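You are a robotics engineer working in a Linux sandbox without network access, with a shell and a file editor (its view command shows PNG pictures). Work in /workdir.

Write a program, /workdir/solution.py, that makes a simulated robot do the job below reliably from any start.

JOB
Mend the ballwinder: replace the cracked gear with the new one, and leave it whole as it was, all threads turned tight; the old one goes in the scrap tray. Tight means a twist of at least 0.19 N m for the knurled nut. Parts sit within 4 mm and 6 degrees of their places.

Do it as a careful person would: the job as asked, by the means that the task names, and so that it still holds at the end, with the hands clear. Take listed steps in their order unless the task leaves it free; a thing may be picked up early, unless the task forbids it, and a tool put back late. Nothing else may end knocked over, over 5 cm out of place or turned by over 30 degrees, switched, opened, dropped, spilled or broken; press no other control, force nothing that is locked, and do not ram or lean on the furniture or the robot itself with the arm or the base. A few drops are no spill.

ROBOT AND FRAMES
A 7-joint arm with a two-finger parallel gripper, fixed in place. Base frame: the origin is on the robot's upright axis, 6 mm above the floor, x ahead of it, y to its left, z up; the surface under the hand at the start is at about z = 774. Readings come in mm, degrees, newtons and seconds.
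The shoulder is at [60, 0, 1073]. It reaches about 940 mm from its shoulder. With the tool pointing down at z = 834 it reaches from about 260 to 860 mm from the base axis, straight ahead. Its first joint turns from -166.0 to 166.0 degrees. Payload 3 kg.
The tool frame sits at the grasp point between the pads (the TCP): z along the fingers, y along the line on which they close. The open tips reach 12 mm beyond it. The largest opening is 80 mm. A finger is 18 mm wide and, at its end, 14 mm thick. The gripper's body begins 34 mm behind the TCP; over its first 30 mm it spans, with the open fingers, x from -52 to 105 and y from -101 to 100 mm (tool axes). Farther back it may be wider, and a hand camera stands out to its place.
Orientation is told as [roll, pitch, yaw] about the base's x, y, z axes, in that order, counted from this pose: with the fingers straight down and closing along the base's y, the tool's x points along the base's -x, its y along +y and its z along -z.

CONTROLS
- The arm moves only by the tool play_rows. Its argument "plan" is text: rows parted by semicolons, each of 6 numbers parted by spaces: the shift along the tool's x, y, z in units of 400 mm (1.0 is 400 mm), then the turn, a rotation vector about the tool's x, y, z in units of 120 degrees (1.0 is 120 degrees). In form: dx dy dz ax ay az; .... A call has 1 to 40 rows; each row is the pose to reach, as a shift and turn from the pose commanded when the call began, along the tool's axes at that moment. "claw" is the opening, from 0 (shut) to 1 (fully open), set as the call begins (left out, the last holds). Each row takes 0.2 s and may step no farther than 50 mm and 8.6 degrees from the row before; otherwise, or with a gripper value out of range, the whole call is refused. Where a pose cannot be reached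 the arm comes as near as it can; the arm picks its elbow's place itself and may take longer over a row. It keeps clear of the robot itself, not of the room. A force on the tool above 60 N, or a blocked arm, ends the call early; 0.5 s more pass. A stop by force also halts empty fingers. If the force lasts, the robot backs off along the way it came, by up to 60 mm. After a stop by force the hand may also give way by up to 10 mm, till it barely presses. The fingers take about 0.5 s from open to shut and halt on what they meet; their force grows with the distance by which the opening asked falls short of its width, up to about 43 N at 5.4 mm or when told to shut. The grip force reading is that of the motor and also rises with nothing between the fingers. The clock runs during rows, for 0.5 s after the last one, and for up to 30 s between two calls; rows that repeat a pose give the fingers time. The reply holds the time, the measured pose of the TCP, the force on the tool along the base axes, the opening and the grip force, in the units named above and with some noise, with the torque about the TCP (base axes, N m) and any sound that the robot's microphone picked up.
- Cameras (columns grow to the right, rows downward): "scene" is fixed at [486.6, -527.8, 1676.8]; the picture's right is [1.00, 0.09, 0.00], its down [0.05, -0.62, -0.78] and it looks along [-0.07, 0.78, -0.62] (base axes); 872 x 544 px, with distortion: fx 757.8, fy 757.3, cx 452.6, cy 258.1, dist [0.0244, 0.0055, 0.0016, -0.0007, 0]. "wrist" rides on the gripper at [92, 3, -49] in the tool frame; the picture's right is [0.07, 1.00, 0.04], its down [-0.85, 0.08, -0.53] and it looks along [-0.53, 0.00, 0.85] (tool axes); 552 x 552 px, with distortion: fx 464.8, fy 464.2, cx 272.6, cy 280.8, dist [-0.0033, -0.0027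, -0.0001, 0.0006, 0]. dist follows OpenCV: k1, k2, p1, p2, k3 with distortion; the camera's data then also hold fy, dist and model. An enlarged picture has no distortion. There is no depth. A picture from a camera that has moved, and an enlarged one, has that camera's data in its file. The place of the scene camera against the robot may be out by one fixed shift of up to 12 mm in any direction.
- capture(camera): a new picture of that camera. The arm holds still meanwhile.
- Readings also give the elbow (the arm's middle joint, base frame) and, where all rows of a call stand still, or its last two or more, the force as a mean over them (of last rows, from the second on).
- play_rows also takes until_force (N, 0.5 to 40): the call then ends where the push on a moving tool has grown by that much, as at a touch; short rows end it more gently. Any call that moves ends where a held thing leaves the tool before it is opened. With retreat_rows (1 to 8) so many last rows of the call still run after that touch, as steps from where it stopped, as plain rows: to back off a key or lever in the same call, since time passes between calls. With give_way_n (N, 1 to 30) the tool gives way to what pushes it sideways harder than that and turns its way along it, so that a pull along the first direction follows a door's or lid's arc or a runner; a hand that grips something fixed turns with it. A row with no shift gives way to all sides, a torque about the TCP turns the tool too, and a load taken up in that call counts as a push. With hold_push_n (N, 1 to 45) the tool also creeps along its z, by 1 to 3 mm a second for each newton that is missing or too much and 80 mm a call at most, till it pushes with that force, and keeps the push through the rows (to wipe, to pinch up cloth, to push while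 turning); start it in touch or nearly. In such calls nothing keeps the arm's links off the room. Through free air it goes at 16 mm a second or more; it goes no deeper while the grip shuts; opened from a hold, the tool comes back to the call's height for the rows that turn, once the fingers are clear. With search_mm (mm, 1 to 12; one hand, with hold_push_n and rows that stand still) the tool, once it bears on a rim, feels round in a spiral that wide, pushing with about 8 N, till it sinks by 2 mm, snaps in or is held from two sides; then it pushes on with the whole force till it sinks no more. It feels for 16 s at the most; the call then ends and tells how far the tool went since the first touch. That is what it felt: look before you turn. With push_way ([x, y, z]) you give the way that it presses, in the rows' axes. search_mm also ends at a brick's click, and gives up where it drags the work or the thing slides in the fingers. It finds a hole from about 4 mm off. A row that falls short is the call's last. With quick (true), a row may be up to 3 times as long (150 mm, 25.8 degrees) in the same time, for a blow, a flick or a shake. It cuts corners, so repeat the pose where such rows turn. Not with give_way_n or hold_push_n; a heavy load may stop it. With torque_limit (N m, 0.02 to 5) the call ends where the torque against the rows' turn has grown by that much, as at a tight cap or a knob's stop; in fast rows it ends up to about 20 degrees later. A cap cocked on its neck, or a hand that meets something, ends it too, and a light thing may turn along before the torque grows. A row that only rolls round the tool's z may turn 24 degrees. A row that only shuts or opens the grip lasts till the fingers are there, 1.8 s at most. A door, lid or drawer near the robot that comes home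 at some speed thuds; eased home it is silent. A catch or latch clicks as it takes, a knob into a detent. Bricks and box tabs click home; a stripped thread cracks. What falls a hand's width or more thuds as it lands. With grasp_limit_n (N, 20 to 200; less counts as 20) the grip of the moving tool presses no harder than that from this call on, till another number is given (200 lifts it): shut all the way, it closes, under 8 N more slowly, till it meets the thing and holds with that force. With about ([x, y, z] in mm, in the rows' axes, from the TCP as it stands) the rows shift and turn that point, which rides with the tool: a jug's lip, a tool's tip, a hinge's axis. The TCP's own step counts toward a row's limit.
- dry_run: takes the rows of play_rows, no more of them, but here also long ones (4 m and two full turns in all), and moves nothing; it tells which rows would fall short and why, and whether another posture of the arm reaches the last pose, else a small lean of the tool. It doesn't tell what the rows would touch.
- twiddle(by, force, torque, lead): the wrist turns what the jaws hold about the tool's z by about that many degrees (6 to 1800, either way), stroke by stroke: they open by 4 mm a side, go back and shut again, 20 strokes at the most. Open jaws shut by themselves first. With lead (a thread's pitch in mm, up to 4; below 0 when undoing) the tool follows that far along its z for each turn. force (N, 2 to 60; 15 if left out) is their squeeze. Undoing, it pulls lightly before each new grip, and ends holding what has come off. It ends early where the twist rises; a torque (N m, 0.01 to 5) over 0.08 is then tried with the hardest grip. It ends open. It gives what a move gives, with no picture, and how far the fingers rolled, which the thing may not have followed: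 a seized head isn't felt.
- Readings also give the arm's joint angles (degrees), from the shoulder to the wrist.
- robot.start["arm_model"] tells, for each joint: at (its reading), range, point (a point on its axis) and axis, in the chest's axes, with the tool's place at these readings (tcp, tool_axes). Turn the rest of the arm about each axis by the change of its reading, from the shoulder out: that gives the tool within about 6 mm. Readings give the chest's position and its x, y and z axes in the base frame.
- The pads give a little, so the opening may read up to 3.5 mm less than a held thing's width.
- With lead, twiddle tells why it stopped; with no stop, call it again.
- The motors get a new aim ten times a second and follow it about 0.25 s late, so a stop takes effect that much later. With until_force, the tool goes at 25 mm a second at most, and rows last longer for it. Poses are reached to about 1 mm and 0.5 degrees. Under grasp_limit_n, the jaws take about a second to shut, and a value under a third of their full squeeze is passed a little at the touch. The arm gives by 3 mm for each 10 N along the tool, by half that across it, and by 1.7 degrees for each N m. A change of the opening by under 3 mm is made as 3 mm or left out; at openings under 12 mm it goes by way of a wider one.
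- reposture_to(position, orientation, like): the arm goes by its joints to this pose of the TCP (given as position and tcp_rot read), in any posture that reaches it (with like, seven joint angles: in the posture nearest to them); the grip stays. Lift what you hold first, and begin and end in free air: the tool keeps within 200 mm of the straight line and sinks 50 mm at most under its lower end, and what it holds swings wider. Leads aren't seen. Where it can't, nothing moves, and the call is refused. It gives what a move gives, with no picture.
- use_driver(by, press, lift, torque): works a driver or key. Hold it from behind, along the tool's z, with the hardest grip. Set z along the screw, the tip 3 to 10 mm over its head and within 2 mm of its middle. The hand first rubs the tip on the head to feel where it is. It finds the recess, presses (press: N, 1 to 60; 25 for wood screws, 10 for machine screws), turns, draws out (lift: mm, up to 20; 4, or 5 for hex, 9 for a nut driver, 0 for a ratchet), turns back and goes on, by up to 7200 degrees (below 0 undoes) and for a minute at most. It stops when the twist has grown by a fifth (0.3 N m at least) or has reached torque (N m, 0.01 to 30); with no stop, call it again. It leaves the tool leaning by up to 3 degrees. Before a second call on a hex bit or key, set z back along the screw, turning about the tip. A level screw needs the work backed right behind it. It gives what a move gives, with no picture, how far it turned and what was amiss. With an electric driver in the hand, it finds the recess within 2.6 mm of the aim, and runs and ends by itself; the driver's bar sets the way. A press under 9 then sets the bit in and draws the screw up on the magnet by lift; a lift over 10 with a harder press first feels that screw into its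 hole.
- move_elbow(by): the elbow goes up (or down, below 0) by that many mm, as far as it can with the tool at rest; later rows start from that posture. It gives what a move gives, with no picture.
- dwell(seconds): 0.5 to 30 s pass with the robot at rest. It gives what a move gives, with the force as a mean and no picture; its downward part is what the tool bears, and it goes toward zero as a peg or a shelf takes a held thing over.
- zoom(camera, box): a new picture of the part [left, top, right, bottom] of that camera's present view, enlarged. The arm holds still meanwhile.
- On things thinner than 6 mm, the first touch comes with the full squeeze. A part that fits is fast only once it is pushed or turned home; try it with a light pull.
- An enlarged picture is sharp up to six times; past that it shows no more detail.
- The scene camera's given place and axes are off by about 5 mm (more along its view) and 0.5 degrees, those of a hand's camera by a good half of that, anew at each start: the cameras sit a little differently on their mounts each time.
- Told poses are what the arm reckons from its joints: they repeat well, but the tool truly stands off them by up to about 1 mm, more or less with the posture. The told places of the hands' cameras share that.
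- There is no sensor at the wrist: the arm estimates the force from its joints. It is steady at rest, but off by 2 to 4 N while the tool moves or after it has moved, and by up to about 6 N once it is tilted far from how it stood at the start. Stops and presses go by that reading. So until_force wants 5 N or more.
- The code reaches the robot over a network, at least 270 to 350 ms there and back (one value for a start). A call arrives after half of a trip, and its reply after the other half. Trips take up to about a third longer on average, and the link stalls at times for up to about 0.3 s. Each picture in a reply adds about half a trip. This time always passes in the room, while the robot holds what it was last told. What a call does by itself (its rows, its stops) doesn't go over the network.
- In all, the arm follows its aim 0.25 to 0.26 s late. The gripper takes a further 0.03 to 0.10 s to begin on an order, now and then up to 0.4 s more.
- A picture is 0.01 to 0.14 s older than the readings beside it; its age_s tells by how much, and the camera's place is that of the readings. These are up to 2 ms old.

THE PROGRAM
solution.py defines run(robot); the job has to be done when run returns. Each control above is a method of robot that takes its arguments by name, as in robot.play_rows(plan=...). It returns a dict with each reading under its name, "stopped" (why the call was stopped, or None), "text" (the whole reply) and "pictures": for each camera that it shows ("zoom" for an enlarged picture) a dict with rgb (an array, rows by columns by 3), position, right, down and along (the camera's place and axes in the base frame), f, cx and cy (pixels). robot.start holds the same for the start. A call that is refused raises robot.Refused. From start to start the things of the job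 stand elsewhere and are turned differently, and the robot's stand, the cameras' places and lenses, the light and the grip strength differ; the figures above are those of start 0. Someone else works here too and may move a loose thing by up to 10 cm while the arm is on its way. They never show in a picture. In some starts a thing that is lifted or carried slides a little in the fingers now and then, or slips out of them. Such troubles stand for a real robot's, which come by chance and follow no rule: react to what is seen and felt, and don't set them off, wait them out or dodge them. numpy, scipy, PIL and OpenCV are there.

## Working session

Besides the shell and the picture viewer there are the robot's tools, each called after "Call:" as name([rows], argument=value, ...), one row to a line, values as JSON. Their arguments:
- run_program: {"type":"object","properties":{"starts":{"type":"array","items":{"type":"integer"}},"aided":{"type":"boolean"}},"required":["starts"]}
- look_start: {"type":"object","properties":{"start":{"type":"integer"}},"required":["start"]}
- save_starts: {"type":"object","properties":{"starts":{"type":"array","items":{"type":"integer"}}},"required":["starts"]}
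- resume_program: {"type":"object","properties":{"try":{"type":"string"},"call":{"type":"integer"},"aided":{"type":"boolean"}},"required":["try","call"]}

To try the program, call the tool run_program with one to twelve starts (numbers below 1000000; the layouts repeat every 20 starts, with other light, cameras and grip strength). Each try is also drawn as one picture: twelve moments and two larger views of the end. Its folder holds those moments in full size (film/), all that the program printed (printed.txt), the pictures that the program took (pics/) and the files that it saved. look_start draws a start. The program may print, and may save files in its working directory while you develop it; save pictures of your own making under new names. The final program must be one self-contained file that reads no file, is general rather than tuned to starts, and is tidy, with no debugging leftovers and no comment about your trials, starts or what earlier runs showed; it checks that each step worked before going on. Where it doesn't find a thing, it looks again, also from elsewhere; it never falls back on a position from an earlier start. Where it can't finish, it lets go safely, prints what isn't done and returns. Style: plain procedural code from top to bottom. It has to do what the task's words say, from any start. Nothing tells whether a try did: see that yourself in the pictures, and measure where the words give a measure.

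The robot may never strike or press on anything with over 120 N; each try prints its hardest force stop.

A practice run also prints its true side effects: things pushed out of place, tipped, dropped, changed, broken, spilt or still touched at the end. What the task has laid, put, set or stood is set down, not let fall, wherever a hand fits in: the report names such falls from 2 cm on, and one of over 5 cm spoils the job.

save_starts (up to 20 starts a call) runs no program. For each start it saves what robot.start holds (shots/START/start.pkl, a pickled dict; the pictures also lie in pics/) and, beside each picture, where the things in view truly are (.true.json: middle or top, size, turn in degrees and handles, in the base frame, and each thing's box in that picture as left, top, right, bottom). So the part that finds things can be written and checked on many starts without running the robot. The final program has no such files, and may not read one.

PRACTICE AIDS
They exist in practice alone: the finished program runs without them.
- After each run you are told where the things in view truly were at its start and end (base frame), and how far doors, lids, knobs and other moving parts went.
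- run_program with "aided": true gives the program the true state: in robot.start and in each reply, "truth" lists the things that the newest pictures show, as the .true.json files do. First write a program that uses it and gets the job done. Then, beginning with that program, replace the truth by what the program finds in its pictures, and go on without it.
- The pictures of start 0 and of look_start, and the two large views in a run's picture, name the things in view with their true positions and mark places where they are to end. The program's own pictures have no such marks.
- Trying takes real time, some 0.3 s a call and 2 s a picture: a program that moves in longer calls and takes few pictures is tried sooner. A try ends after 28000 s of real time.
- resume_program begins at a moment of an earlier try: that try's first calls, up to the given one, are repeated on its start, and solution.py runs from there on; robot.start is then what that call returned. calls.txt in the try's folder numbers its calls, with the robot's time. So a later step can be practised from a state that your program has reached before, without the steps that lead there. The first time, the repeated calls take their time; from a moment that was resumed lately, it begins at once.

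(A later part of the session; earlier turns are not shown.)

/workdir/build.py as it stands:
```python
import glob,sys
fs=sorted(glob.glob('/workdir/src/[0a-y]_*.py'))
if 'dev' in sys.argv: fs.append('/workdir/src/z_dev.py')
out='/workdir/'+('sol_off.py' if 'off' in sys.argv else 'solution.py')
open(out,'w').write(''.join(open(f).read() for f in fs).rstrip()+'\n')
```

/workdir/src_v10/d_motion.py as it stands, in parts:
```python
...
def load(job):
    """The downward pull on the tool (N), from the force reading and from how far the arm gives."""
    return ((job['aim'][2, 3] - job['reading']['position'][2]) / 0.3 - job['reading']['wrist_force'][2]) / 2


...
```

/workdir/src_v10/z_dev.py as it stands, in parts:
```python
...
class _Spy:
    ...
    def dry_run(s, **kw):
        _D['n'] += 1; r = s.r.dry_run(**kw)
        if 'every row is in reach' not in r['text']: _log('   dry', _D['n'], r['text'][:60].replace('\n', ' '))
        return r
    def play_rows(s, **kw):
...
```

Call:
run_program(starts=[318,319,300,301,302,303,304,305])

```text
start 318: the program ran to its end; ended at 967 s after 409 calls; force stops 0; side effects: none; picture: runs/056_start318/film.png
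truly, at the start (base frame, mm): ballwinder base middle [572.0, -105.0, 838.0], turned -79.0 degrees; large gear middle [561.0, -45.0, 839.0], turned -79.0 degrees; new gear middle [510.0, -293.0, 807.0], turned 141.0 degrees; gear cover middle [570.0, -93.0, 843.0], turned -79.0 degrees; winding spool middle [580.0, -141.0, 879.0], turned -79.0 degrees; crank middle [556.0, -23.0, 875.0], turned 101.0 degrees; knurled nut middle [561.0, -45.0, 875.0], turned -78.0 degrees; scrap top [627.0, 117.0, 800.0], turned 171.0 degrees; purple project board middle [576.0, -124.0, 784.0], turned -89.0 degrees
truly, at the end (base frame, mm): ballwinder base middle [572.0, -105.0, 838.0], turned -77.0 degrees; large gear middle [559.0, -46.0, 839.0], turned -78.0 degrees; gear cover middle [569.0, -94.0, 843.0], turned -77.0 degrees; winding spool middle [581.0, -142.0, 879.0], turned -76.0 degrees; crank middle [554.0, -24.0, 875.0], turned 102.0 degrees; knurled nut middle [559.0, -45.0, 875.0], turned -48.0 degrees; cracked gear middle [631.0, 117.0, 811.0], turned -8.0 degrees; scrap top [631.0, 117.0, 800.0], turned 171.0 degrees; purple project board middle [579.0, -124.0, 784.0], turned -89.0 degrees; scrap tray middle [631.0, 117.0, 806.0], turned 171.0 degrees; ballwinder leaflet middle [868.0, 17.0, 904.0], turned -89.0 degrees; starch bottle trigger middle [932.0, -243.0, 952.0], turned to -0.0 degrees (shut 0.0, open 20.0); tape measure middle [771.0, -326.0, 805.0], turned -178.0 degrees; iron heat dial middle [721.0, 303.0, 851.0], turned to 0.0 degrees (shut 0.0, open 270.0)
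truly, parts that move: iron heat dial turns from 0 (shut) to 270 (open) degrees: 0 at the start, 0 to 0 on the way, 0 at the end; starch bottle trigger turns from 0 (shut) to 20 (open) degrees: -0 at the start, -0 to -0 on the way, -0 at the end; bobbin winder start key slides from 0 (shut) to 2 (open) mm: -0 at the start, -0 to -0 on the way, -0 at the end; presser foot lever turns from 0 (shut) to 50 (open) degrees: 48 at the start, 48 to 48 on the way, 48 at the end
The ballwinder is mended and the cracked gear is in the scrap tray.

start 319: the program ran to its end; ended at 881 s after 377 calls; force stops 0; side effects: none; picture: runs/056_start319/film.png
truly, at the start (base frame, mm): ballwinder base middle [567.0, 270.0, 849.0], turned -28.0 degrees; large gear middle [515.0, 298.0, 851.0], turned -28.0 degrees; new gear middle [612.0, 104.0, 820.0], turned -126.0 degrees; gear cover middle [557.0, 275.0, 854.0], turned -28.0 degrees; winding spool middle [598.0, 253.0, 889.0], turned -28.0 degrees; crank middle [496.0, 308.0, 885.0], turned 152.0 degrees; knurled nut middle [515.0, 298.0, 885.0], turned -28.0 degrees; scrap top [431.0, 472.0, 813.0], turned 130.0 degrees; purple project board middle [563.0, 267.0, 797.0], turned -49.0 degrees
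truly, at the end (base frame, mm): ballwinder base middle [567.0, 272.0, 849.0], turned -28.0 degrees; large gear middle [515.0, 299.0, 851.0], turned -29.0 degrees; gear cover middle [557.0, 276.0, 854.0], turned -28.0 degrees; winding spool middle [598.0, 254.0, 889.0], turned -28.0 degrees; crank middle [496.0, 309.0, 885.0], turned 151.0 degrees; knurled nut middle [515.0, 299.0, 885.0], turned 100.0 degrees; cracked gear middle [431.0, 473.0, 824.0], turned -50.0 degrees; scrap top [431.0, 472.0, 813.0], turned 130.0 degrees; purple project board middle [563.0, 267.0, 797.0], turned -49.0 degrees; scrap tray middle [431.0, 472.0, 819.0], turned 130.0 degrees; ballwinder leaflet middle [705.0, 580.0, 917.0], turned -47.0 degrees; starch bottle trigger middle [901.0, 400.0, 965.0], turned to -0.0 degrees (shut 0.0, open 20.0)
truly, parts that move: starch bottle trigger turns from 0 (shut) to 20 (open) degrees: -0 at the start, -0 to -0 on the way, -0 at the end; iron heat dial turns from 0 (shut) to 270 (open) degrees: 0 at the start, 0 to 0 on the way, 0 at the end; bobbin winder start key slides from 0 (shut) to 2 (open) mm: -0 at the start, -0 to -0 on the way, -0 at the end
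Trouble: the fingers did not close on the new gear.
The ballwinder is mended and the cracked gear is in the scrap tray.

start 300: the program ran to its end; ended at 1590 s after 656 calls; force stops 0; side effects: none; picture: runs/056_start300/film.png
truly, at the start (base frame, mm): ballwinder base middle [538.0, 400.0, 839.0], turned -52.0 degrees; large gear middle [501.0, 448.0, 841.0], turned -52.0 degrees; new gear middle [640.0, 238.0, 809.0], turned 65.0 degrees; gear cover middle [531.0, 410.0, 845.0], turned -52.0 degrees; winding spool middle [560.0, 372.0, 880.0], turned -52.0 degrees; crank middle [487.0, 466.0, 876.0], turned 128.0 degrees; knurled nut middle [501.0, 448.0, 876.0], turned -52.0 degrees; scrap top [451.0, 605.0, 802.0], turned 164.0 degrees; purple project board middle [570.0, 410.0, 786.0], turned -44.0 degrees
truly, at the end (base frame, mm): ballwinder base middle [540.0, 398.0, 839.0], turned -52.0 degrees; large gear middle [503.0, 445.0, 841.0], turned -51.0 degrees; gear cover middle [533.0, 406.0, 845.0], turned -51.0 degrees; winding spool middle [564.0, 370.0, 880.0], turned -41.0 degrees; crank middle [489.0, 462.0, 876.0], turned 129.0 degrees; knurled nut middle [503.0, 445.0, 876.0], turned 92.0 degrees; cracked gear middle [452.0, 606.0, 813.0], turned -11.0 degrees; scrap top [453.0, 606.0, 802.0], turned 164.0 degrees; purple project board middle [571.0, 411.0, 786.0], turned -44.0 degrees; scrap tray middle [453.0, 606.0, 808.0], turned 164.0 degrees; ballwinder leaflet middle [715.0, 714.0, 907.0], turned -44.0 degrees; starch bottle trigger middle [929.0, 520.0, 955.0], turned to -0.0 degrees (shut 0.0, open 20.0)
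truly, parts that move: iron heat dial turns from 0 (shut) to 270 (open) degrees: 0 at the start, 0 to 0 on the way, 0 at the end; starch bottle trigger turns from 0 (shut) to 20 (open) degrees: -0 at the start, -0 to -0 on the way, -0 at the end
Trouble: the crank does not go onto its seat.
Trouble: the crank slipped out of the fingers.
The ballwinder is mended and the cracked gear is in the scrap tray.

start 301: the program ran to its end; ended at 1120 s after 532 calls; force stops 0; side effects: none; picture: runs/056_start301/film.png
truly, at the start (base frame, mm): ballwinder base middle [491.0, 290.0, 852.0], turned -34.0 degrees; large gear middle [439.0, 325.0, 853.0], turned -34.0 degrees; new gear middle [577.0, 78.0, 821.0], turned 115.0 degrees; gear cover middle [481.0, 297.0, 857.0], turned -34.0 degrees; winding spool middle [522.0, 269.0, 894.0], turned -34.0 degrees; crank middle [420.0, 339.0, 890.0], turned 146.0 degrees; knurled nut middle [439.0, 325.0, 890.0], turned -34.0 degrees; scrap top [375.0, 484.0, 814.0], turned 130.0 degrees; scrap tray middle [375.0, 484.0, 820.0], turned 130.0 degrees; purple project board middle [505.0, 253.0, 798.0], turned -49.0 degrees; iron heat dial middle [395.0, 660.0, 865.0], turned to 0.0 degrees (shut 0.0, open 270.0); ballwinder leaflet middle [683.0, 518.0, 919.0], turned -52.0 degrees; small orange t-shirt middle [84.0, 498.0, 818.0], its own corners (two of the hem, then the upper outer ends) [[137.0, 438.0, 788.0], [86.0, 490.0, 788.0], [132.0, 597.0, 787.0], [58.0, 407.0, 787.0]], the middle of its top edge [51.0, 578.0, 791.0], 20% lying open; iron middle [383.0, 651.0, 862.0], turned 38.0 degrees
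truly, at the end (base frame, mm): ballwinder base middle [492.0, 293.0, 852.0], turned -32.0 degrees; large gear middle [440.0, 326.0, 853.0], turned -32.0 degrees; gear cover middle [482.0, 299.0, 857.0], turned -32.0 degrees; winding spool middle [524.0, 274.0, 894.0], turned -32.0 degrees; crank middle [420.0, 338.0, 890.0], turned 147.0 degrees; knurled nut middle [439.0, 326.0, 890.0], turned 9.0 degrees; cracked gear middle [379.0, 489.0, 825.0], turned -50.0 degrees; scrap top [380.0, 490.0, 814.0], turned 129.0 degrees; purple project board middle [509.0, 259.0, 798.0], turned -50.0 degrees; scrap tray middle [380.0, 490.0, 820.0], turned 129.0 degrees; ballwinder leaflet middle [683.0, 518.0, 919.0], turned -52.0 degrees; starch bottle trigger middle [834.0, 328.0, 966.0], turned to -0.0 degrees (shut 0.0, open 20.0); iron middle [383.0, 651.0, 862.0], turned 38.0 degrees
truly, parts that move: iron heat dial turns from 0 (shut) to 270 (open) degrees: 0 at the start, 0 to 0 on the way, 0 at the end; starch bottle trigger turns from 0 (shut) to 20 (open) degrees: -0 at the start, -0 to -0 on the way, -0 at the end
Trouble: the fingers did not close on the cover.
Trouble: the fingers were held up over the cover.
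Trouble: the fingers were held up over the cover.
Trouble: the fingers were held up over the cover.
Trouble: the fingers were held up over the cover.
Trouble: the fingers were held up over the cover.
Trouble: the fingers were held up over the cover.
Trouble: the fingers were held up over the cover.
The ballwinder is mended and the cracked gear is in the scrap tray.

start 302: the program ran to its end; ended at 847 s after 367 calls; force stops 0; side effects: none; picture: runs/056_start302/film.png
truly, at the start (base frame, mm): ballwinder base middle [240.0, 539.0, 850.0], turned 6.0 degrees; large gear middle [182.0, 532.0, 851.0], turned 6.0 degrees; new gear middle [407.0, 535.0, 821.0], turned 133.0 degrees; gear cover middle [229.0, 537.0, 855.0], turned 6.0 degrees; winding spool middle [275.0, 543.0, 890.0], turned 6.0 degrees; crank middle [160.0, 530.0, 886.0], turned -174.0 degrees; knurled nut middle [182.0, 532.0, 886.0], turned 6.0 degrees; scrap top [-4.0, 636.0, 815.0], turned 168.0 degrees
truly, at the end (base frame, mm): ballwinder base middle [239.0, 540.0, 850.0], turned 6.0 degrees; large gear middle [181.0, 534.0, 851.0], turned 6.0 degrees; gear cover middle [227.0, 539.0, 855.0], turned 6.0 degrees; winding spool middle [274.0, 544.0, 890.0], turned 8.0 degrees; crank middle [159.0, 531.0, 886.0], turned -175.0 degrees; knurled nut middle [181.0, 534.0, 886.0], turned 26.0 degrees; cracked gear middle [-5.0, 636.0, 825.0], turned 78.0 degrees; scrap top [-4.0, 637.0, 815.0], turned 168.0 degrees; purple project board middle [226.0, 588.0, 798.0], turned 3.0 degrees; scrap tray middle [-4.0, 637.0, 821.0], turned 168.0 degrees; ballwinder leaflet middle [100.0, 904.0, 919.0], turned 4.0 degrees
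truly, parts that move: iron heat dial turns from 0 (shut) to 270 (open) degrees: 0 at the start, 0 to 0 on the way, 0 at the end; starch bottle trigger turns from 0 (shut) to 20 (open) degrees: -0 at the start, -0 to -0 on the way, -0 at the end; bobbin winder start key slides from 0 (shut) to 2 (open) mm: -0 at the start, -0 to -0 on the way, -0 at the end
The ballwinder is mended and the cracked gear is in the scrap tray.

start 303: the program ran to its end; ended at 1110 s after 472 calls; force stops 0; side effects: none; picture: runs/056_start303/film.png
truly, at the start (base frame, mm): ballwinder base middle [215.0, 607.0, 834.0], turned -16.0 degrees; large gear middle [159.0, 622.0, 835.0], turned -16.0 degrees; new gear middle [440.0, 521.0, 804.0], turned 150.0 degrees; gear cover middle [204.0, 610.0, 839.0], turned -16.0 degrees; winding spool middle [250.0, 597.0, 874.0], turned -16.0 degrees; crank middle [137.0, 628.0, 869.0], turned 164.0 degrees; knurled nut middle [159.0, 622.0, 870.0], turned -16.0 degrees; scrap top [17.0, 624.0, 798.0], turned 3.0 degrees; purple project board middle [258.0, 580.0, 782.0], turned 3.0 degrees
truly, at the end (base frame, mm): ballwinder base middle [213.0, 608.0, 834.0], turned -16.0 degrees; large gear middle [156.0, 624.0, 835.0], turned -15.0 degrees; gear cover middle [202.0, 612.0, 839.0], turned -16.0 degrees; winding spool middle [248.0, 599.0, 874.0], turned -8.0 degrees; crank middle [136.0, 629.0, 869.0], turned 164.0 degrees; knurled nut middle [156.0, 624.0, 870.0], turned 60.0 degrees; cracked gear middle [18.0, 626.0, 808.0], turned 3.0 degrees; scrap top [17.0, 624.0, 798.0], turned 3.0 degrees; purple project board middle [258.0, 581.0, 782.0], turned 3.0 degrees; scrap tray middle [17.0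, 624.0, 803.0], turned 3.0 degrees; ballwinder leaflet middle [130.0, 893.0, 903.0], turned 0.0 degrees; starch bottle trigger middle [394.0, 892.0, 951.0], turned to -0.0 degrees (shut 0.0, open 20.0); iron heat dial middle [-162.0, 756.0, 850.0], turned to 0.0 degrees (shut 0.0, open 270.0); tape measure middle [459.0, 792.0, 804.0], turned -87.0 degrees; iron middle [-162.0, 741.0, 846.0], turned 90.0 degrees; starch bottle middle [415.0, 914.0, 883.0], turned 46.0 degrees
truly, parts that move: iron heat dial turns from 0 (shut) to 270 (open) degrees: 0 at the start, 0 to 0 on the way, 0 at the end; starch bottle trigger turns from 0 (shut) to 20 (open) degrees: -0 at the start, -0 to -0 on the way, -0 at the end; bobbin winder start key slides from 0 (shut) to 2 (open) mm: -0 at the start, -0 to -0 on the way, -0 at the end
Trouble: the cover slipped out of the fingers.
The ballwinder is mended and the cracked gear is in the scrap tray.

start 304: the program ran to its end; ended at 969 s after 430 calls; force stops 0; side effects: none; picture: runs/056_start304/film.png
truly, at the start (base frame, mm): ballwinder base middle [285.0, 643.0, 839.0], turned -20.0 degrees; large gear middle [227.0, 664.0, 841.0], turned -20.0 degrees; new gear middle [472.0, 595.0, 809.0], turned -175.0 degrees; gear cover middle [273.0, 647.0, 845.0], turned -20.0 degrees; winding spool middle [320.0, 630.0, 881.0], turned -20.0 degrees; crank middle [205.0, 672.0, 877.0], turned 160.0 degrees; knurled nut middle [227.0, 664.0, 877.0], turned -20.0 degrees; scrap top [79.0, 709.0, 802.0], turned 144.0 degrees; small orange t-shirt middle [-165.0, 543.0, 806.0], its own corners (two of the hem, then the upper outer ends) [[-86.0, 538.0, 776.0], [-158.0, 538.0, 776.0], [-202.0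, 647.0, 775.0], [-120.0, 460.0, 775.0]], the middle of its top edge [-245.0, 575.0, 779.0], 20% lying open; scrap tray middle [79.0, 709.0, 808.0], turned 144.0 degrees
truly, at the end (base frame, mm): ballwinder base middle [284.0, 643.0, 839.0], turned -20.0 degrees; large gear middle [226.0, 664.0, 841.0], turned -21.0 degrees; gear cover middle [272.0, 647.0, 845.0], turned -20.0 degrees; winding spool middle [319.0, 630.0, 881.0], turned -19.0 degrees; crank middle [205.0, 672.0, 877.0], turned 158.0 degrees; knurled nut middle [226.0, 664.0, 877.0], turned 115.0 degrees; cracked gear middle [79.0, 711.0, 813.0], turned 54.0 degrees; scrap top [79.0, 710.0, 802.0], turned 144.0 degrees; purple project board middle [320.0, 648.0, 786.0], turned -4.0 degrees; scrap tray middle [79.0, 710.0, 808.0], turned 144.0 degrees; ballwinder leaflet middle [244.0, 981.0, 907.0], turned -7.0 degrees; iron heat dial middle [-61.0, 877.0, 853.0], turned to 0.0 degrees (shut 0.0, open 270.0); starch bottle trigger middle [525.0, 939.0, 955.0], turned to -0.0 degrees (shut 0.0, open 20.0); iron middle [-62.0, 862.0, 850.0], turned 83.0 degrees
truly, parts that move: iron heat dial turns from 0 (shut) to 270 (open) degrees: 0 at the start, 0 to 0 on the way, 0 at the end; starch bottle trigger turns from 0 (shut) to 20 (open) degrees: -0 at the start, -0 to -0 on the way, -0 at the end
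The ballwinder is mended and the cracked gear is in the scrap tray.

start 305: the program ran to its end; ended at 952 s after 386 calls; force stops 0; side effects: none; picture: runs/056_start305/film.png
truly, at the start (base frame, mm): ballwinder base middle [552.0, 344.0, 835.0], turned -35.0 degrees; large gear middle [504.0, 378.0, 836.0], turned -35.0 degrees; new gear middle [648.0, 149.0, 805.0], turned -153.0 degrees; gear cover middle [542.0, 351.0, 840.0], turned -35.0 degrees; winding spool middle [581.0, 324.0, 875.0], turned -35.0 degrees; crank middle [485.0, 391.0, 871.0], turned 145.0 degrees; knurled nut middle [504.0, 378.0, 871.0], turned -35.0 degrees; scrap top [447.0, 515.0, 799.0], turned 12.0 degrees; small orange t-shirt middle [118.0, 555.0, 803.0], its own corners (two of the hem, then the upper outer ends) [[177.0, 503.0, 773.0], [120.0, 547.0, 773.0], [152.0, 659.0, 773.0], [103.0, 462.0, 773.0]], the middle of its top edge [74.0, 630.0, 777.0], 20% lying open; button blank middle [55.0, 656.0, 775.0], turned -56.0 degrees; button blank middle [15.0, 700.0, 775.0], turned -42.0 degrees; button blank middle [-29.0, 743.0, 775.0], turned -43.0 degrees; coat button middle [140.0, 779.0, 779.0], turned -33.0 degrees; coat button middle [119.0, 800.0, 779.0], turned -42.0 degrees; button dish middle [139.0, 800.0, 785.0], turned -135.0 degrees; coat button middle [161.0, 800.0, 779.0], turned -57.0 degrees
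truly, at the end (base frame, mm): ballwinder base middle [551.0, 345.0, 835.0], turned -34.0 degrees; large gear middle [502.0, 378.0, 836.0], turned -37.0 degrees; gear cover middle [542.0, 353.0, 840.0], turned -34.0 degrees; winding spool middle [580.0, 326.0, 875.0], turned -36.0 degrees; crank middle [486.0, 393.0, 871.0], turned 139.0 degrees; knurled nut middle [502.0, 378.0, 871.0], turned 10.0 degrees; cracked gear middle [448.0, 515.0, 809.0], turned 12.0 degrees; scrap top [448.0, 516.0, 799.0], turned 12.0 degrees; purple project board middle [581.0, 326.0, 783.0], turned -46.0 degrees; scrap tray middle [448.0, 516.0, 805.0], turned 12.0 degrees; ballwinder leaflet middle [709.0, 652.0, 904.0], turned -45.0 degrees; starch bottle trigger middle [898.0, 477.0, 952.0], turned to -0.0 degrees (shut 0.0, open 20.0)
truly, parts that move: iron heat dial turns from 0 (shut) to 270 (open) degrees: 0 at the start, 0 to 0 on the way, 0 at the end; starch bottle trigger turns from 0 (shut) to 20 (open) degrees: -0 at the start, -0 to -0 on the way, -0 at the end; bobbin winder start key slides from 0 (shut) to 2 (open) mm: -0 at the start, -0 to -0 on the way, -0 at the end
Trouble: the fingers did not close on the crank.
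The ballwinder is mended and the cracked gear is in the scrap tray.
```

View /workdir/runs/056_start301/film.png

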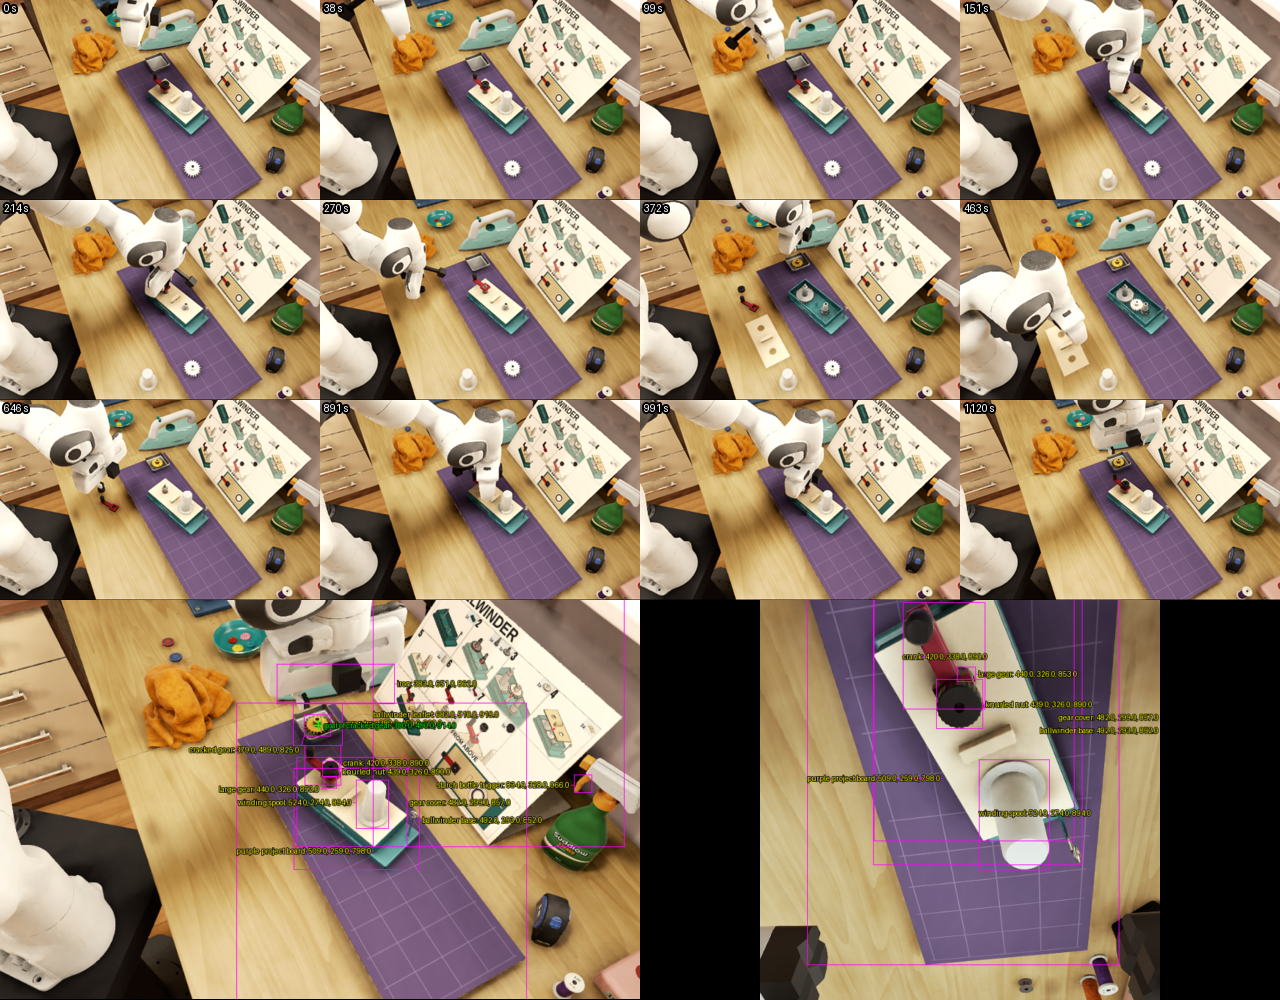

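```bash
cd /workdir && cat pm.py; head -c 600 runs/056_start301/calls.txt; echo; ls runs/056_start301/pics | grep png | tr '\n' ' ' | sed 's/_wrist.png//g'; ls runs/056_start301; sed -n 150,156p runs/056_start301/calls.txt | cut -c1-400
```

```text
# pm.py cols size run n,n,n : montage of plain pics
import sys,glob,cv2,numpy as np
cols,size,run=int(sys.argv[1]),int(sys.argv[2]),glob.glob('/workdir/runs/'+sys.argv[3])[0]
ims=[]
for n in sys.argv[4].split(','):
    im=cv2.resize(cv2.imread(glob.glob(f'{run}/pics/{int(n):03d}_*.png')[-1]),(size,size),interpolation=cv2.INTER_AREA)
    cv2.putText(im,n,(4,16),0,0.55,(0,255,255),1); ims.append(im)
while len(ims)%cols: ims.append(ims[0]*0)
cv2.imwrite('/workdir/v/a.png',np.vstack([np.hstack(ims[i:i+cols]) for i in range(0,len(ims),cols)]))
1 0.3 s dry_run
2 0.6 s capture
3 1.2 s capture
4 3.2 s play_rows
5 3.5 s capture
6 12.6 s play_rows
7 12.9 s capture
8 15.9 s play_rows
9 16.2 s capture
10 19.4 s play_rows
11 19.7 s capture
12 22.6 s play_rows
13 22.9 s capture
14 26.1 s play_rows
15 26.5 s capture
16 31.6 s play_rows
17 35.5 s play_rows
18 38.5 s play_rows
19 38.8 s capture
20 41.6 s play_rows
21 42.0 s capture
22 46.9 s play_rows
23 47.2 s capture
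24 50.5 s play_rows
25 50.8 s capture
26 54.0 s play_rows
27 54.5 s capture
28 57.8 s play_rows
29 58.1 s capture
30 93.2 s play_rows
31 94.9 s play_rows
32 95.3 s capture
33 98.
000_scene.png 000 002 003_scene.png 005 008 010 013 015 018 024 026 029 031 034 036 040 043 045 048 051 060 068 071 126 134 137 145 153 155 163 171 173 180 188 190 192 199 206 209 217 219 222 224 226 228 231 238 240 247 249 257 259 266 268 275 277 285 287 294 311 318 320 327 335 337 344 352 354 361 369 372 378 380 393 409 413 417 453 457 461 478 482 486 503 507 511 519 523 527 534 538 542 553 557 561 572 579 calls.txt
film
film.png
pics
printed.txt
solution.py
150 358.4 s capture
151 366.5 s play_rows
152 367.8 s play_rows
153 368.8 s play_rows
154 371.0 s play_rows
155 372.2 s play_rows
156 373.7 s play_rows
```

```bash
cd /workdir && awk '$2>395 && $2<600 {printf "%s:%d%s ", $1,$2,substr($4,1,1)}' runs/056_start301/calls.txt; python3 pm.py 4 400 056_start301 171,173,209,217,219,222,224,226,228,231,238,240,247,249,257,259,266,268,275,277; cat runs/056_start301/pics/173_wrist.json | head -c 900
```

```text
167:395c 168:403p 169:404p 170:405p 171:407p 172:409p 173:411p 174:411c 175:415p 176:416c 177:417p 178:424p 179:425p 180:426p 181:428p 182:430p 183:431p 184:432c 185:435p 186:436c 187:439p 188:439c 189:443p 190:443c 191:446p 192:446c 193:461p 194:462c 195:463p 196:463c 197:465p 198:466p 199:467p 200:469p 201:470p 202:471p 203:472c 204:473p 205:473c 206:475p 207:476p 208:477p 209:479p 210:480p 211:481p 212:482c 213:483p 214:483c 215:485p 216:486p 217:487p 218:489p 219:490p 220:492p 221:492c 222:493p 223:494c 224:495p 225:496p 226:498p 227:500p 228:501p 229:502p 230:502c 231:503p 232:504c 233:506p 234:507p 235:508p 236:510p 237:511p 238:513p 239:513c 240:514p 241:515c 242:516p 243:518p 244:519p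 245:521p 246:522p 247:523p 248:524c 249:525p 250:525c 251:527p 252:529p 253:530p 254:532p 255:533p 256:535p 257:535c 258:536d 259:537d 260:537d 261:537d 262:538d 263:538d 264:538d 265:539d 266:539d 267:541p 268:547p 269:549p 270:550p 271:551d 272:554p 273:554c 274:562p 275:563p 276:564p 277:566p 278:568p 279:569p 280:570c 281:571p 282:571c 283:573p 284:581p 285:582p 286:584p 287:590p 288:590c 289:597p 290:599p {"position": [400.3, 290.4, 973.3], "right": [0.028, 0.9996, -0.0057], "down": [0.8231, -0.0199, 0.5676], "along": [0.5672, -0.0206, -0.8233], "f": 536.6, "cx": 269.1, "cy": 275.8, "fy": 535.3, "dist": [-0.0086, -0.0173, -0.0001, -0.0014, 0], "model": "radial", "age_s": 0.045}
```

View /workdir/v/a.png

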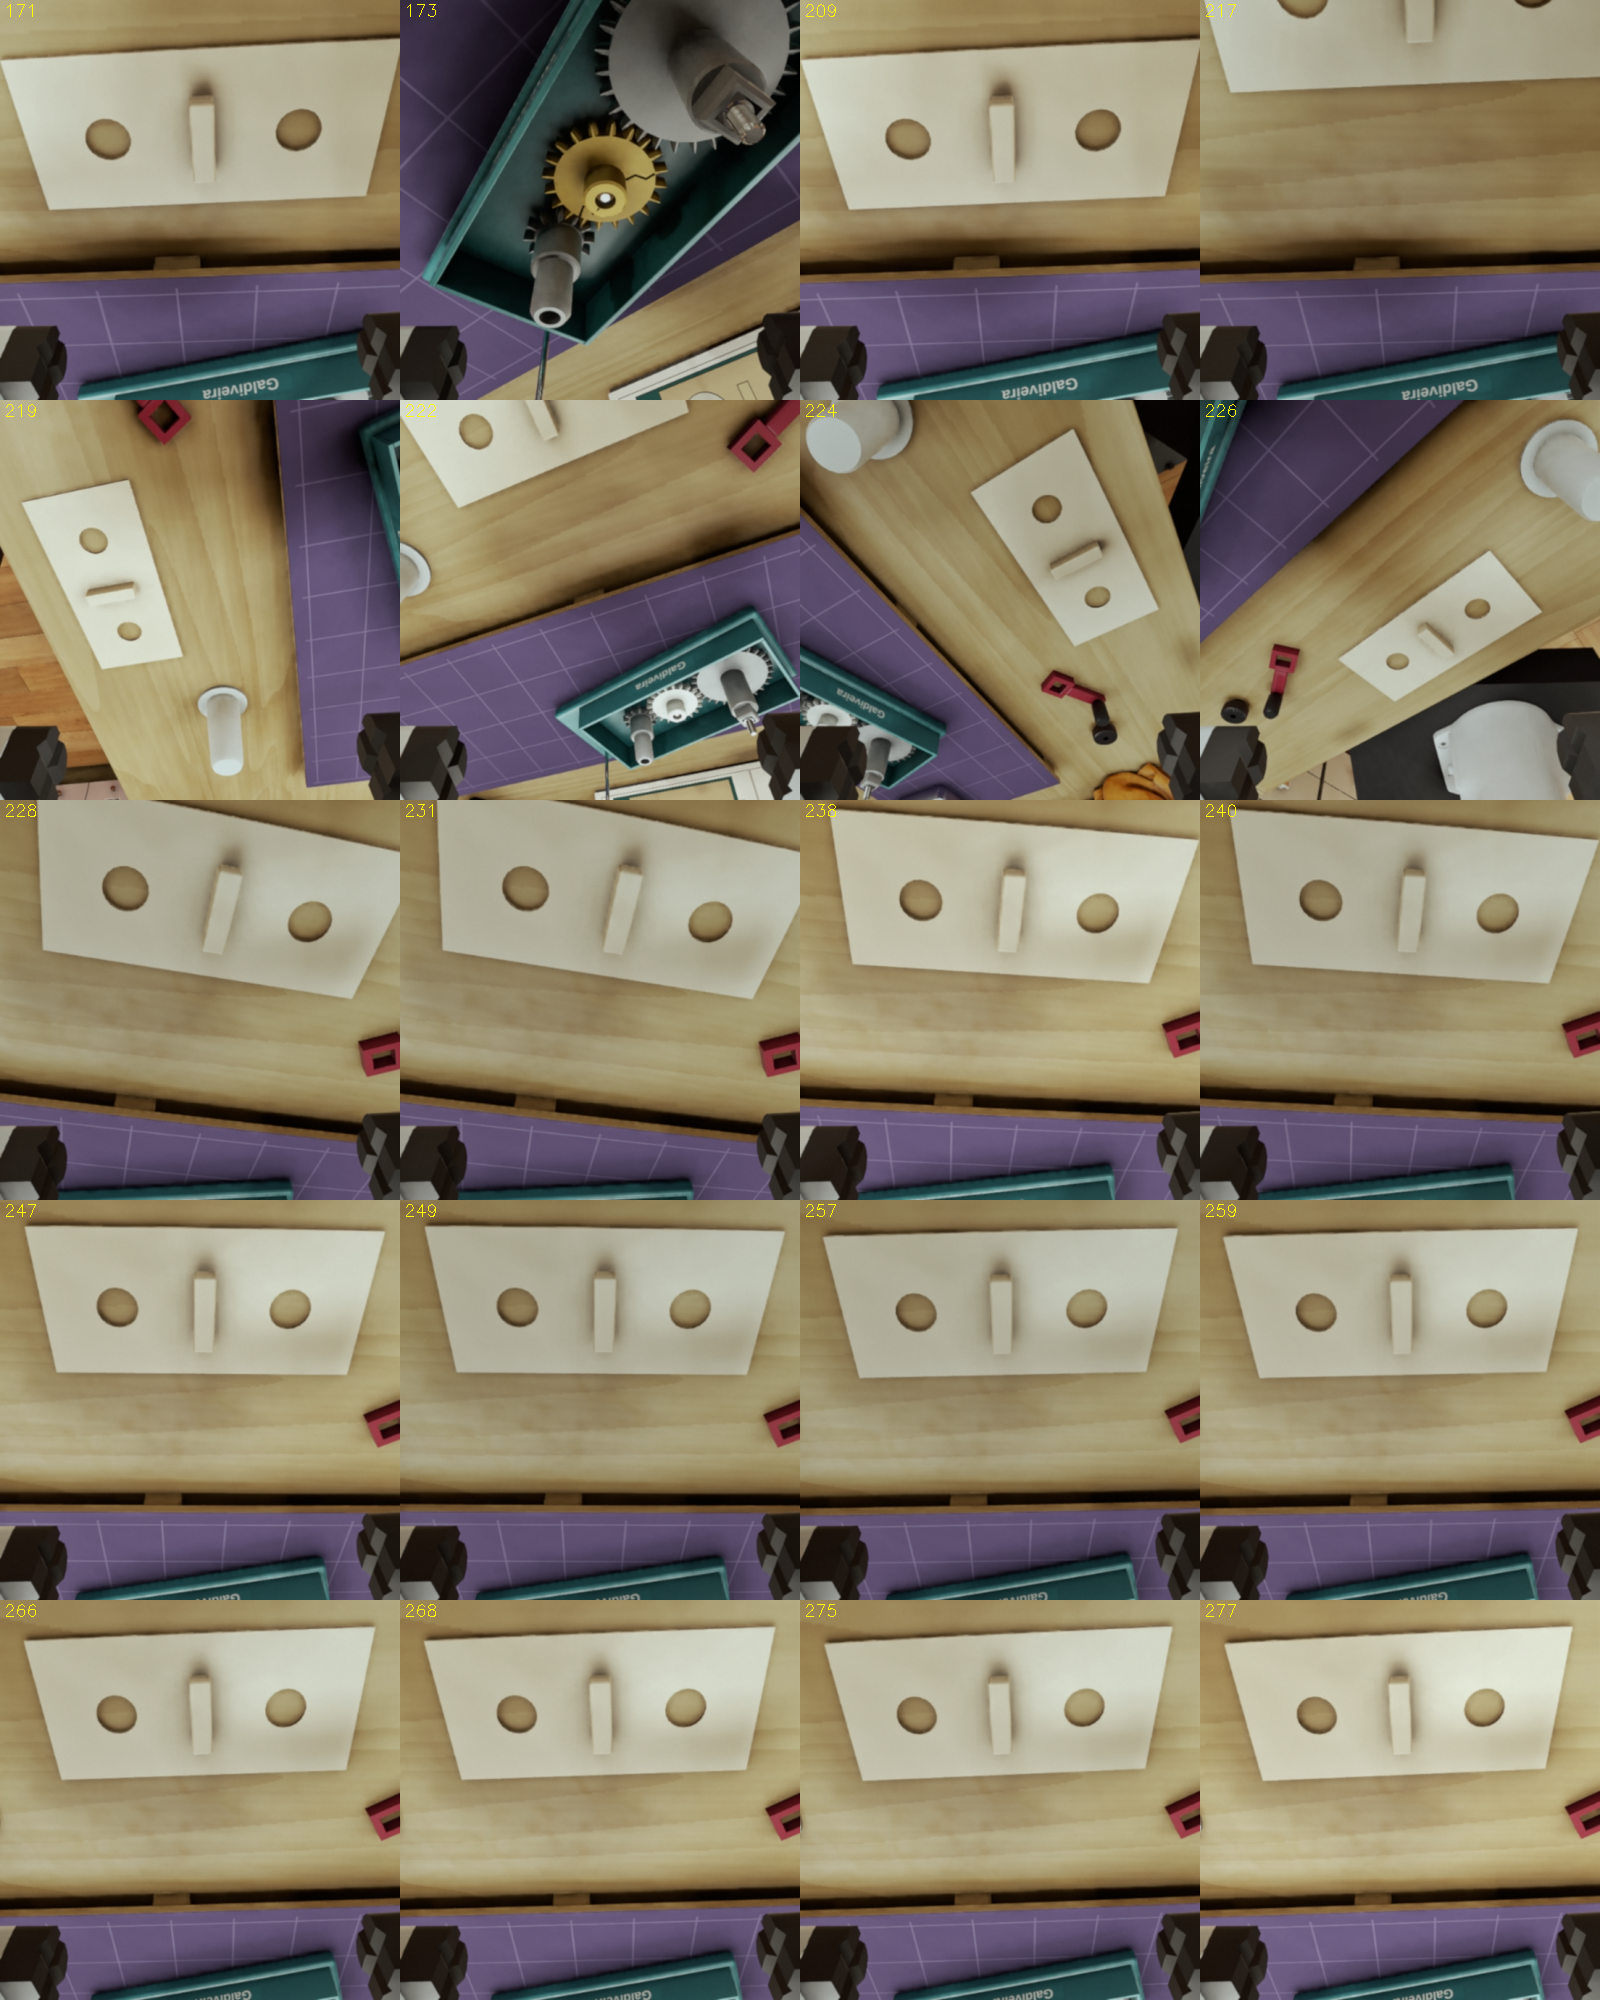

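```bash
cd /workdir && for n in 171 209 217 228 231 238 247 257 266 275 285 287 294 311 318 320; do python3 -c "
import json,numpy as np;d=json.load(open('runs/056_start301/pics/${n}_wrist.json'));print($n,d['position'],d['along'],round(np.degrees(np.arctan2(d['along'][1],d['along'][0])),1))"; done; cat off.py | head -60
```

```text
171 [275.9, 84.5, 973.8] [0.4533, 0.3455, -0.8217] 37.3
209 [276.4, 84.2, 974.8] [0.4486, 0.3465, -0.8239] 37.7
217 [275.6, 85.2, 975.3] [0.4504, 0.339, -0.826] 37.0
228 [245.5, 35.0, 985.3] [0.3602, 0.4391, -0.8231] 50.6
231 [245.8, 34.9, 984.8] [0.3602, 0.4397, -0.8227] 50.7
238 [231.7, 39.3, 997.1] [0.4049, 0.3969, -0.8237] 44.4
247 [223.3, 43.1, 1002.6] [0.4294, 0.3704, -0.8237] 40.8
257 [218.9, 45.2, 1005.1] [0.4419, 0.3546, -0.824] 38.7
266 [217.1, 45.5, 1006.9] [0.4465, 0.3482, -0.8243] 37.9
275 [215.8, 45.8, 1008.3] [0.4489, 0.3445, -0.8245] 37.5
285 [215.5, 45.9, 1009.4] [0.4547, 0.3454, -0.8209] 37.2
287 [215.5, 45.9, 1009.4] [0.4547, 0.3453, -0.8209] 37.2
294 [214.9, 45.7, 1008.5] [0.4532, 0.3401, -0.824] 36.9
311 [311.9, 115.8, 1018.4] [0.0802, 0.027, -0.9964] 18.6
318 [279.6, 88.4, 974.6] [0.4507, 0.3437, -0.8239] 37.3
320 [279.7, 88.4, 974.6] [0.4499, 0.3433, -0.8245] 37.3
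import os; os.system('python3 /workdir/build.py off')
from sol_off import *
import sol_off as S
import pickle,time,glob,json,sys
np.set_printoptions(suppress=True,linewidth=200,legacy='1.25')
class Cam:
    def __init__(s,pic): s.pic=pic
    def capture(s,camera): return dict(pictures={camera:s.pic})
def P(f):
    d=pickle.load(open(f,'rb')); pic=dict(d['pic']); pic['rgb']=cv2.imdecode(pic['rgb'],1)
    job=dict(d['job'],robot=Cam(pic))
    return job,take_picture(job,d['camera']),{t['name']:t for t in d['truth'] or []}
def pics(run): return sorted(glob.glob(f'/workdir/runs/{run}/p[0-9]*.pkl'),key=lambda f:int(f.split('/p')[-1][:-4]))
def draw(job,v,items,scale=1,label=None):
    im=cv2.resize(v['image'].clip(0,255).astype(np.uint8)[...,::-1],None,fx=scale,fy=scale,interpolation=cv2.INTER_CUBIC)
    for k,(sh,pose) in enumerate(items):
        pts,_=outline(job,v,sh,pose)
        for u in project(job,v,apply(sized(job,pose),pts)):
            u=(u+.5)*scale-.5
            cv2.circle(im,(int(round(u[0])),int(round(u[1]))),1,[(0,0,255),(0,255,0),(255,0,255),(0,255,255)][k%4],-1)
    if label: cv2.putText(im,label,(4,18),0,0.6,(0,255,255),2)
    return im
def sheet(ims,cols,size=None,out='/workdir/v/a.png'):
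    if size: ims=[cv2.resize(i,(size,size*ims[0].shape[0]//ims[0].shape[1]),interpolation=cv2.INTER_AREA) for i in ims]
    ims=list(ims)+[np.zeros_like(ims[0])]*(-len(ims)%cols)
    cv2.imwrite(out,np.vstack([np.hstack(ims[k:k+cols]) for k in range(0,len(ims),cols)]))
```

```bash
cd /workdir; ls runs/056_start300/pics | grep png | tr '\n' ' ' | sed 's/_wrist.png//g'; cat > solution_probe.py <<'E'
def run(robot):
    print(robot.start['position'], robot.start['tcp_rot'])
    print(robot.dry_run(plan='0 0 0.1 0 0 0; 0 0 0.2 0 0 0; 0 0 0.33 0 0 0')['text'][:700])
    r = robot.play_rows(plan='; '.join(f'0 0 {k*5/400} 0 0 0' for k in range(1, 12)), until_force=8)
    print(r['stopped'], r['text'][:900])
E
cp solution.py solution_v10.py; cp solution_probe.py solution.py
```

```text
000_scene.png 000 002 003_scene.png 005 008 010 013 015 018 025 028 031 033 036 038 042 045 047 050 053 062 070 074 136 144 147 155 163 165 173 180 183 189 197 199 201 208 216 218 224 233 235 242 250 252 259 397 400 403 406 409 412 416 419 422 425 428 431 434 437 441 444 447 450 453 456 459 462 465 469 472 475 478 481 487 489 496 498 508 510 512 514 523 531 533 539 548 550 556 567 695 699 703 710 
```

Call:
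resume_program(try="056_start301", call=251)

```text
start 301: the program ran to its end; ended at 529 s after 2 calls; force stops 0; side effects: none; picture: runs/057_start301/film.png
truly, at the start (base frame, mm): ballwinder base middle [491.0, 290.0, 852.0], turned -34.0 degrees; large gear middle [439.0, 325.0, 853.0], turned -34.0 degrees; new gear middle [577.0, 78.0, 821.0], turned 115.0 degrees; gear cover middle [481.0, 297.0, 857.0], turned -34.0 degrees; winding spool middle [522.0, 269.0, 894.0], turned -34.0 degrees; crank middle [420.0, 339.0, 890.0], turned 146.0 degrees; knurled nut middle [439.0, 325.0, 890.0], turned -34.0 degrees; scrap top [375.0, 484.0, 814.0], turned 130.0 degrees; scrap tray middle [375.0, 484.0, 820.0], turned 130.0 degrees; purple project board middle [505.0, 253.0, 798.0], turned -49.0 degrees; iron heat dial middle [395.0, 660.0, 865.0], turned to 0.0 degrees (shut 0.0, open 270.0); ballwinder leaflet middle [683.0, 518.0, 919.0], turned -52.0 degrees; small orange t-shirt middle [84.0, 498.0, 818.0], its own corners (two of the hem, then the upper outer ends) [[137.0, 438.0, 788.0], [86.0, 490.0, 788.0], [132.0, 597.0, 787.0], [58.0, 407.0, 787.0]], the middle of its top edge [51.0, 578.0, 791.0], 20% lying open; iron middle [383.0, 651.0, 862.0], turned 38.0 degrees
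truly, at the end (base frame, mm): ballwinder base middle [491.0, 290.0, 852.0], turned -34.0 degrees; large gear middle [439.0, 326.0, 853.0], turned -33.0 degrees; small gear middle [522.0, 270.0, 852.0], turned -34.0 degrees; new gear middle [489.0, 292.0, 837.0], turned 110.0 degrees; gear cover middle [283.0, 102.0, 794.0], turned -50.0 degrees; winding spool middle [450.0, 16.0, 827.0], turned -65.0 degrees; crank middle [238.0, 263.0, 805.0], turned 161.0 degrees; knurled nut middle [188.0, 323.0, 795.0], turned -17.0 degrees; cracked gear middle [375.0, 485.0, 825.0], turned -49.0 degrees; scrap top [375.0, 485.0, 814.0], turned 130.0 degrees; purple project board middle [505.0, 254.0, 798.0], turned -50.0 degrees; scrap tray middle [375.0, 485.0, 820.0], turned 130.0 degrees
truly, parts that move: iron heat dial turns from 0 (shut) to 270 (open) degrees: 0 at the start, 0 to 0 on the way, 0 at the end; starch bottle trigger turns from 0 (shut) to 20 (open) degrees: -0 at the start, -0 to -0 on the way, -0 at the end
[282.3, 102.8, 957.5] [-0.1, -0.3, 40.8]
would fall short: row 1, 2, 3 (row 1: the arm would meet the robot's body; short by 40.0 mm and 0.0 degrees; another posture of the arm reaches the last pose)
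None time: 529.1
position: [282.3, 102.8, 957.5]
tcp_rot: [-0.1, -0.3, 40.8]
wrist_force: [0.4, -0.3, -0.1]
ft_torque: [0.08, -0.12, 0.06]
gripper_width: 26.9
grasp_force: 0.0
joint angles: [76.3, -85.5, -62.3, 173.8, -62.2, 88.2, 30.0]
elbow: [57.1, -319.9, 1136.0]
out of reach, approached as far as the arm can: row 1 (row 1: the arm would meet the robot's body; short by 5.0 mm and 0.0 degrees)
joints allow a turn about the tool's z of: [90.0, 0.0]
chest position: [-0.0, -0.1, 1072.9]
chest axes: [[1.0, 0.0, 0.0], [0.0, 1.0, 0.0], [0.0, 0.0, 1.0]]
```

```bash
cd /workdir && cat > solution.py <<'E'
def run(robot):
    r = robot.move_elbow(by=400)
    print(r['stopped'], r['text'][:900])
    print(robot.dry_run(plan='0 0 0.1 0 0 0; 0 0 0.2 0 0 0; 0 0 0.37 0 0 0')['text'][:700])
    r = robot.move_elbow(by=400)
    print(r['stopped'], r['text'][:900])
E
python3 pm.py 6 300 056_start300 252,259,397,400,403,412,419,431,444,456,469,481,487,489,496,498,508,510,512,514,523,531,533,539
```

```text
(no output)
```

Call:
resume_program(try="056_start301", call=251)

```text
start 301: the program ran to its end; ended at 530 s after 3 calls; force stops 0; side effects: none; picture: runs/058_start301/film.png
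truly, at the start (base frame, mm): ballwinder base middle [491.0, 290.0, 852.0], turned -34.0 degrees; large gear middle [439.0, 325.0, 853.0], turned -34.0 degrees; new gear middle [577.0, 78.0, 821.0], turned 115.0 degrees; gear cover middle [481.0, 297.0, 857.0], turned -34.0 degrees; winding spool middle [522.0, 269.0, 894.0], turned -34.0 degrees; crank middle [420.0, 339.0, 890.0], turned 146.0 degrees; knurled nut middle [439.0, 325.0, 890.0], turned -34.0 degrees; scrap top [375.0, 484.0, 814.0], turned 130.0 degrees; scrap tray middle [375.0, 484.0, 820.0], turned 130.0 degrees; purple project board middle [505.0, 253.0, 798.0], turned -49.0 degrees; iron heat dial middle [395.0, 660.0, 865.0], turned to 0.0 degrees (shut 0.0, open 270.0); ballwinder leaflet middle [683.0, 518.0, 919.0], turned -52.0 degrees; small orange t-shirt middle [84.0, 498.0, 818.0], its own corners (two of the hem, then the upper outer ends) [[137.0, 438.0, 788.0], [86.0, 490.0, 788.0], [132.0, 597.0, 787.0], [58.0, 407.0, 787.0]], the middle of its top edge [51.0, 578.0, 791.0], 20% lying open; iron middle [383.0, 651.0, 862.0], turned 38.0 degrees
truly, at the end (base frame, mm): ballwinder base middle [491.0, 290.0, 852.0], turned -34.0 degrees; large gear middle [439.0, 326.0, 853.0], turned -33.0 degrees; small gear middle [522.0, 270.0, 852.0], turned -34.0 degrees; new gear middle [489.0, 292.0, 837.0], turned 110.0 degrees; gear cover middle [283.0, 102.0, 794.0], turned -50.0 degrees; winding spool middle [450.0, 16.0, 827.0], turned -65.0 degrees; crank middle [238.0, 263.0, 805.0], turned 161.0 degrees; knurled nut middle [188.0, 323.0, 795.0], turned -17.0 degrees; cracked gear middle [375.0, 485.0, 825.0], turned -49.0 degrees; scrap top [375.0, 485.0, 814.0], turned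 130.0 degrees; purple project board middle [505.0, 254.0, 798.0], turned -50.0 degrees; scrap tray middle [375.0, 485.0, 820.0], turned 130.0 degrees
truly, parts that move: iron heat dial turns from 0 (shut) to 270 (open) degrees: 0 at the start, 0 to 0 on the way, 0 at the end
None time: 528.9
position: [282.3, 102.8, 957.5]
tcp_rot: [-0.1, -0.3, 40.8]
wrist_force: [0.4, -0.3, -0.2]
ft_torque: [0.09, -0.14, 0.04]
gripper_width: 26.9
grasp_force: 0.0
joint angles: [76.3, -85.5, -62.3, 173.8, -62.2, 88.2, 30.0]
elbow: [57.1, -319.9, 1136.0]
out of reach, approached as far as the arm can: row 1
chest position: [-0.0, -0.1, 1072.9]
chest axes: [[1.0, 0.0, 0.0], [0.0, 1.0, 0.0], [0.0, 0.0, 1.0]]
would fall short: row 1, 2, 3 (row 1: the arm would meet the robot's body; short by 40.0 mm and 0.0 degrees; another posture of the arm reaches the last pose)
None time: 530.3
position: [282.3, 102.8, 957.5]
tcp_rot: [-0.1, -0.3, 40.8]
wrist_force: [0.4, -0.3, -0.1]
ft_torque: [0.11, -0.14, 0.07]
gripper_width: 26.9
grasp_force: 0.1
joint angles: [76.3, -85.5, -62.3, 173.8, -62.2, 88.2, 30.0]
elbow: [57.1, -319.9, 1136.0]
out of reach, approached as far as the arm can: row 1
chest position: [-0.0, -0.1, 1072.9]
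chest axes: [[1.0, 0.0, 0.0], [0.0, 1.0, 0.0], [0.0, 0.0, 1.0]]
```

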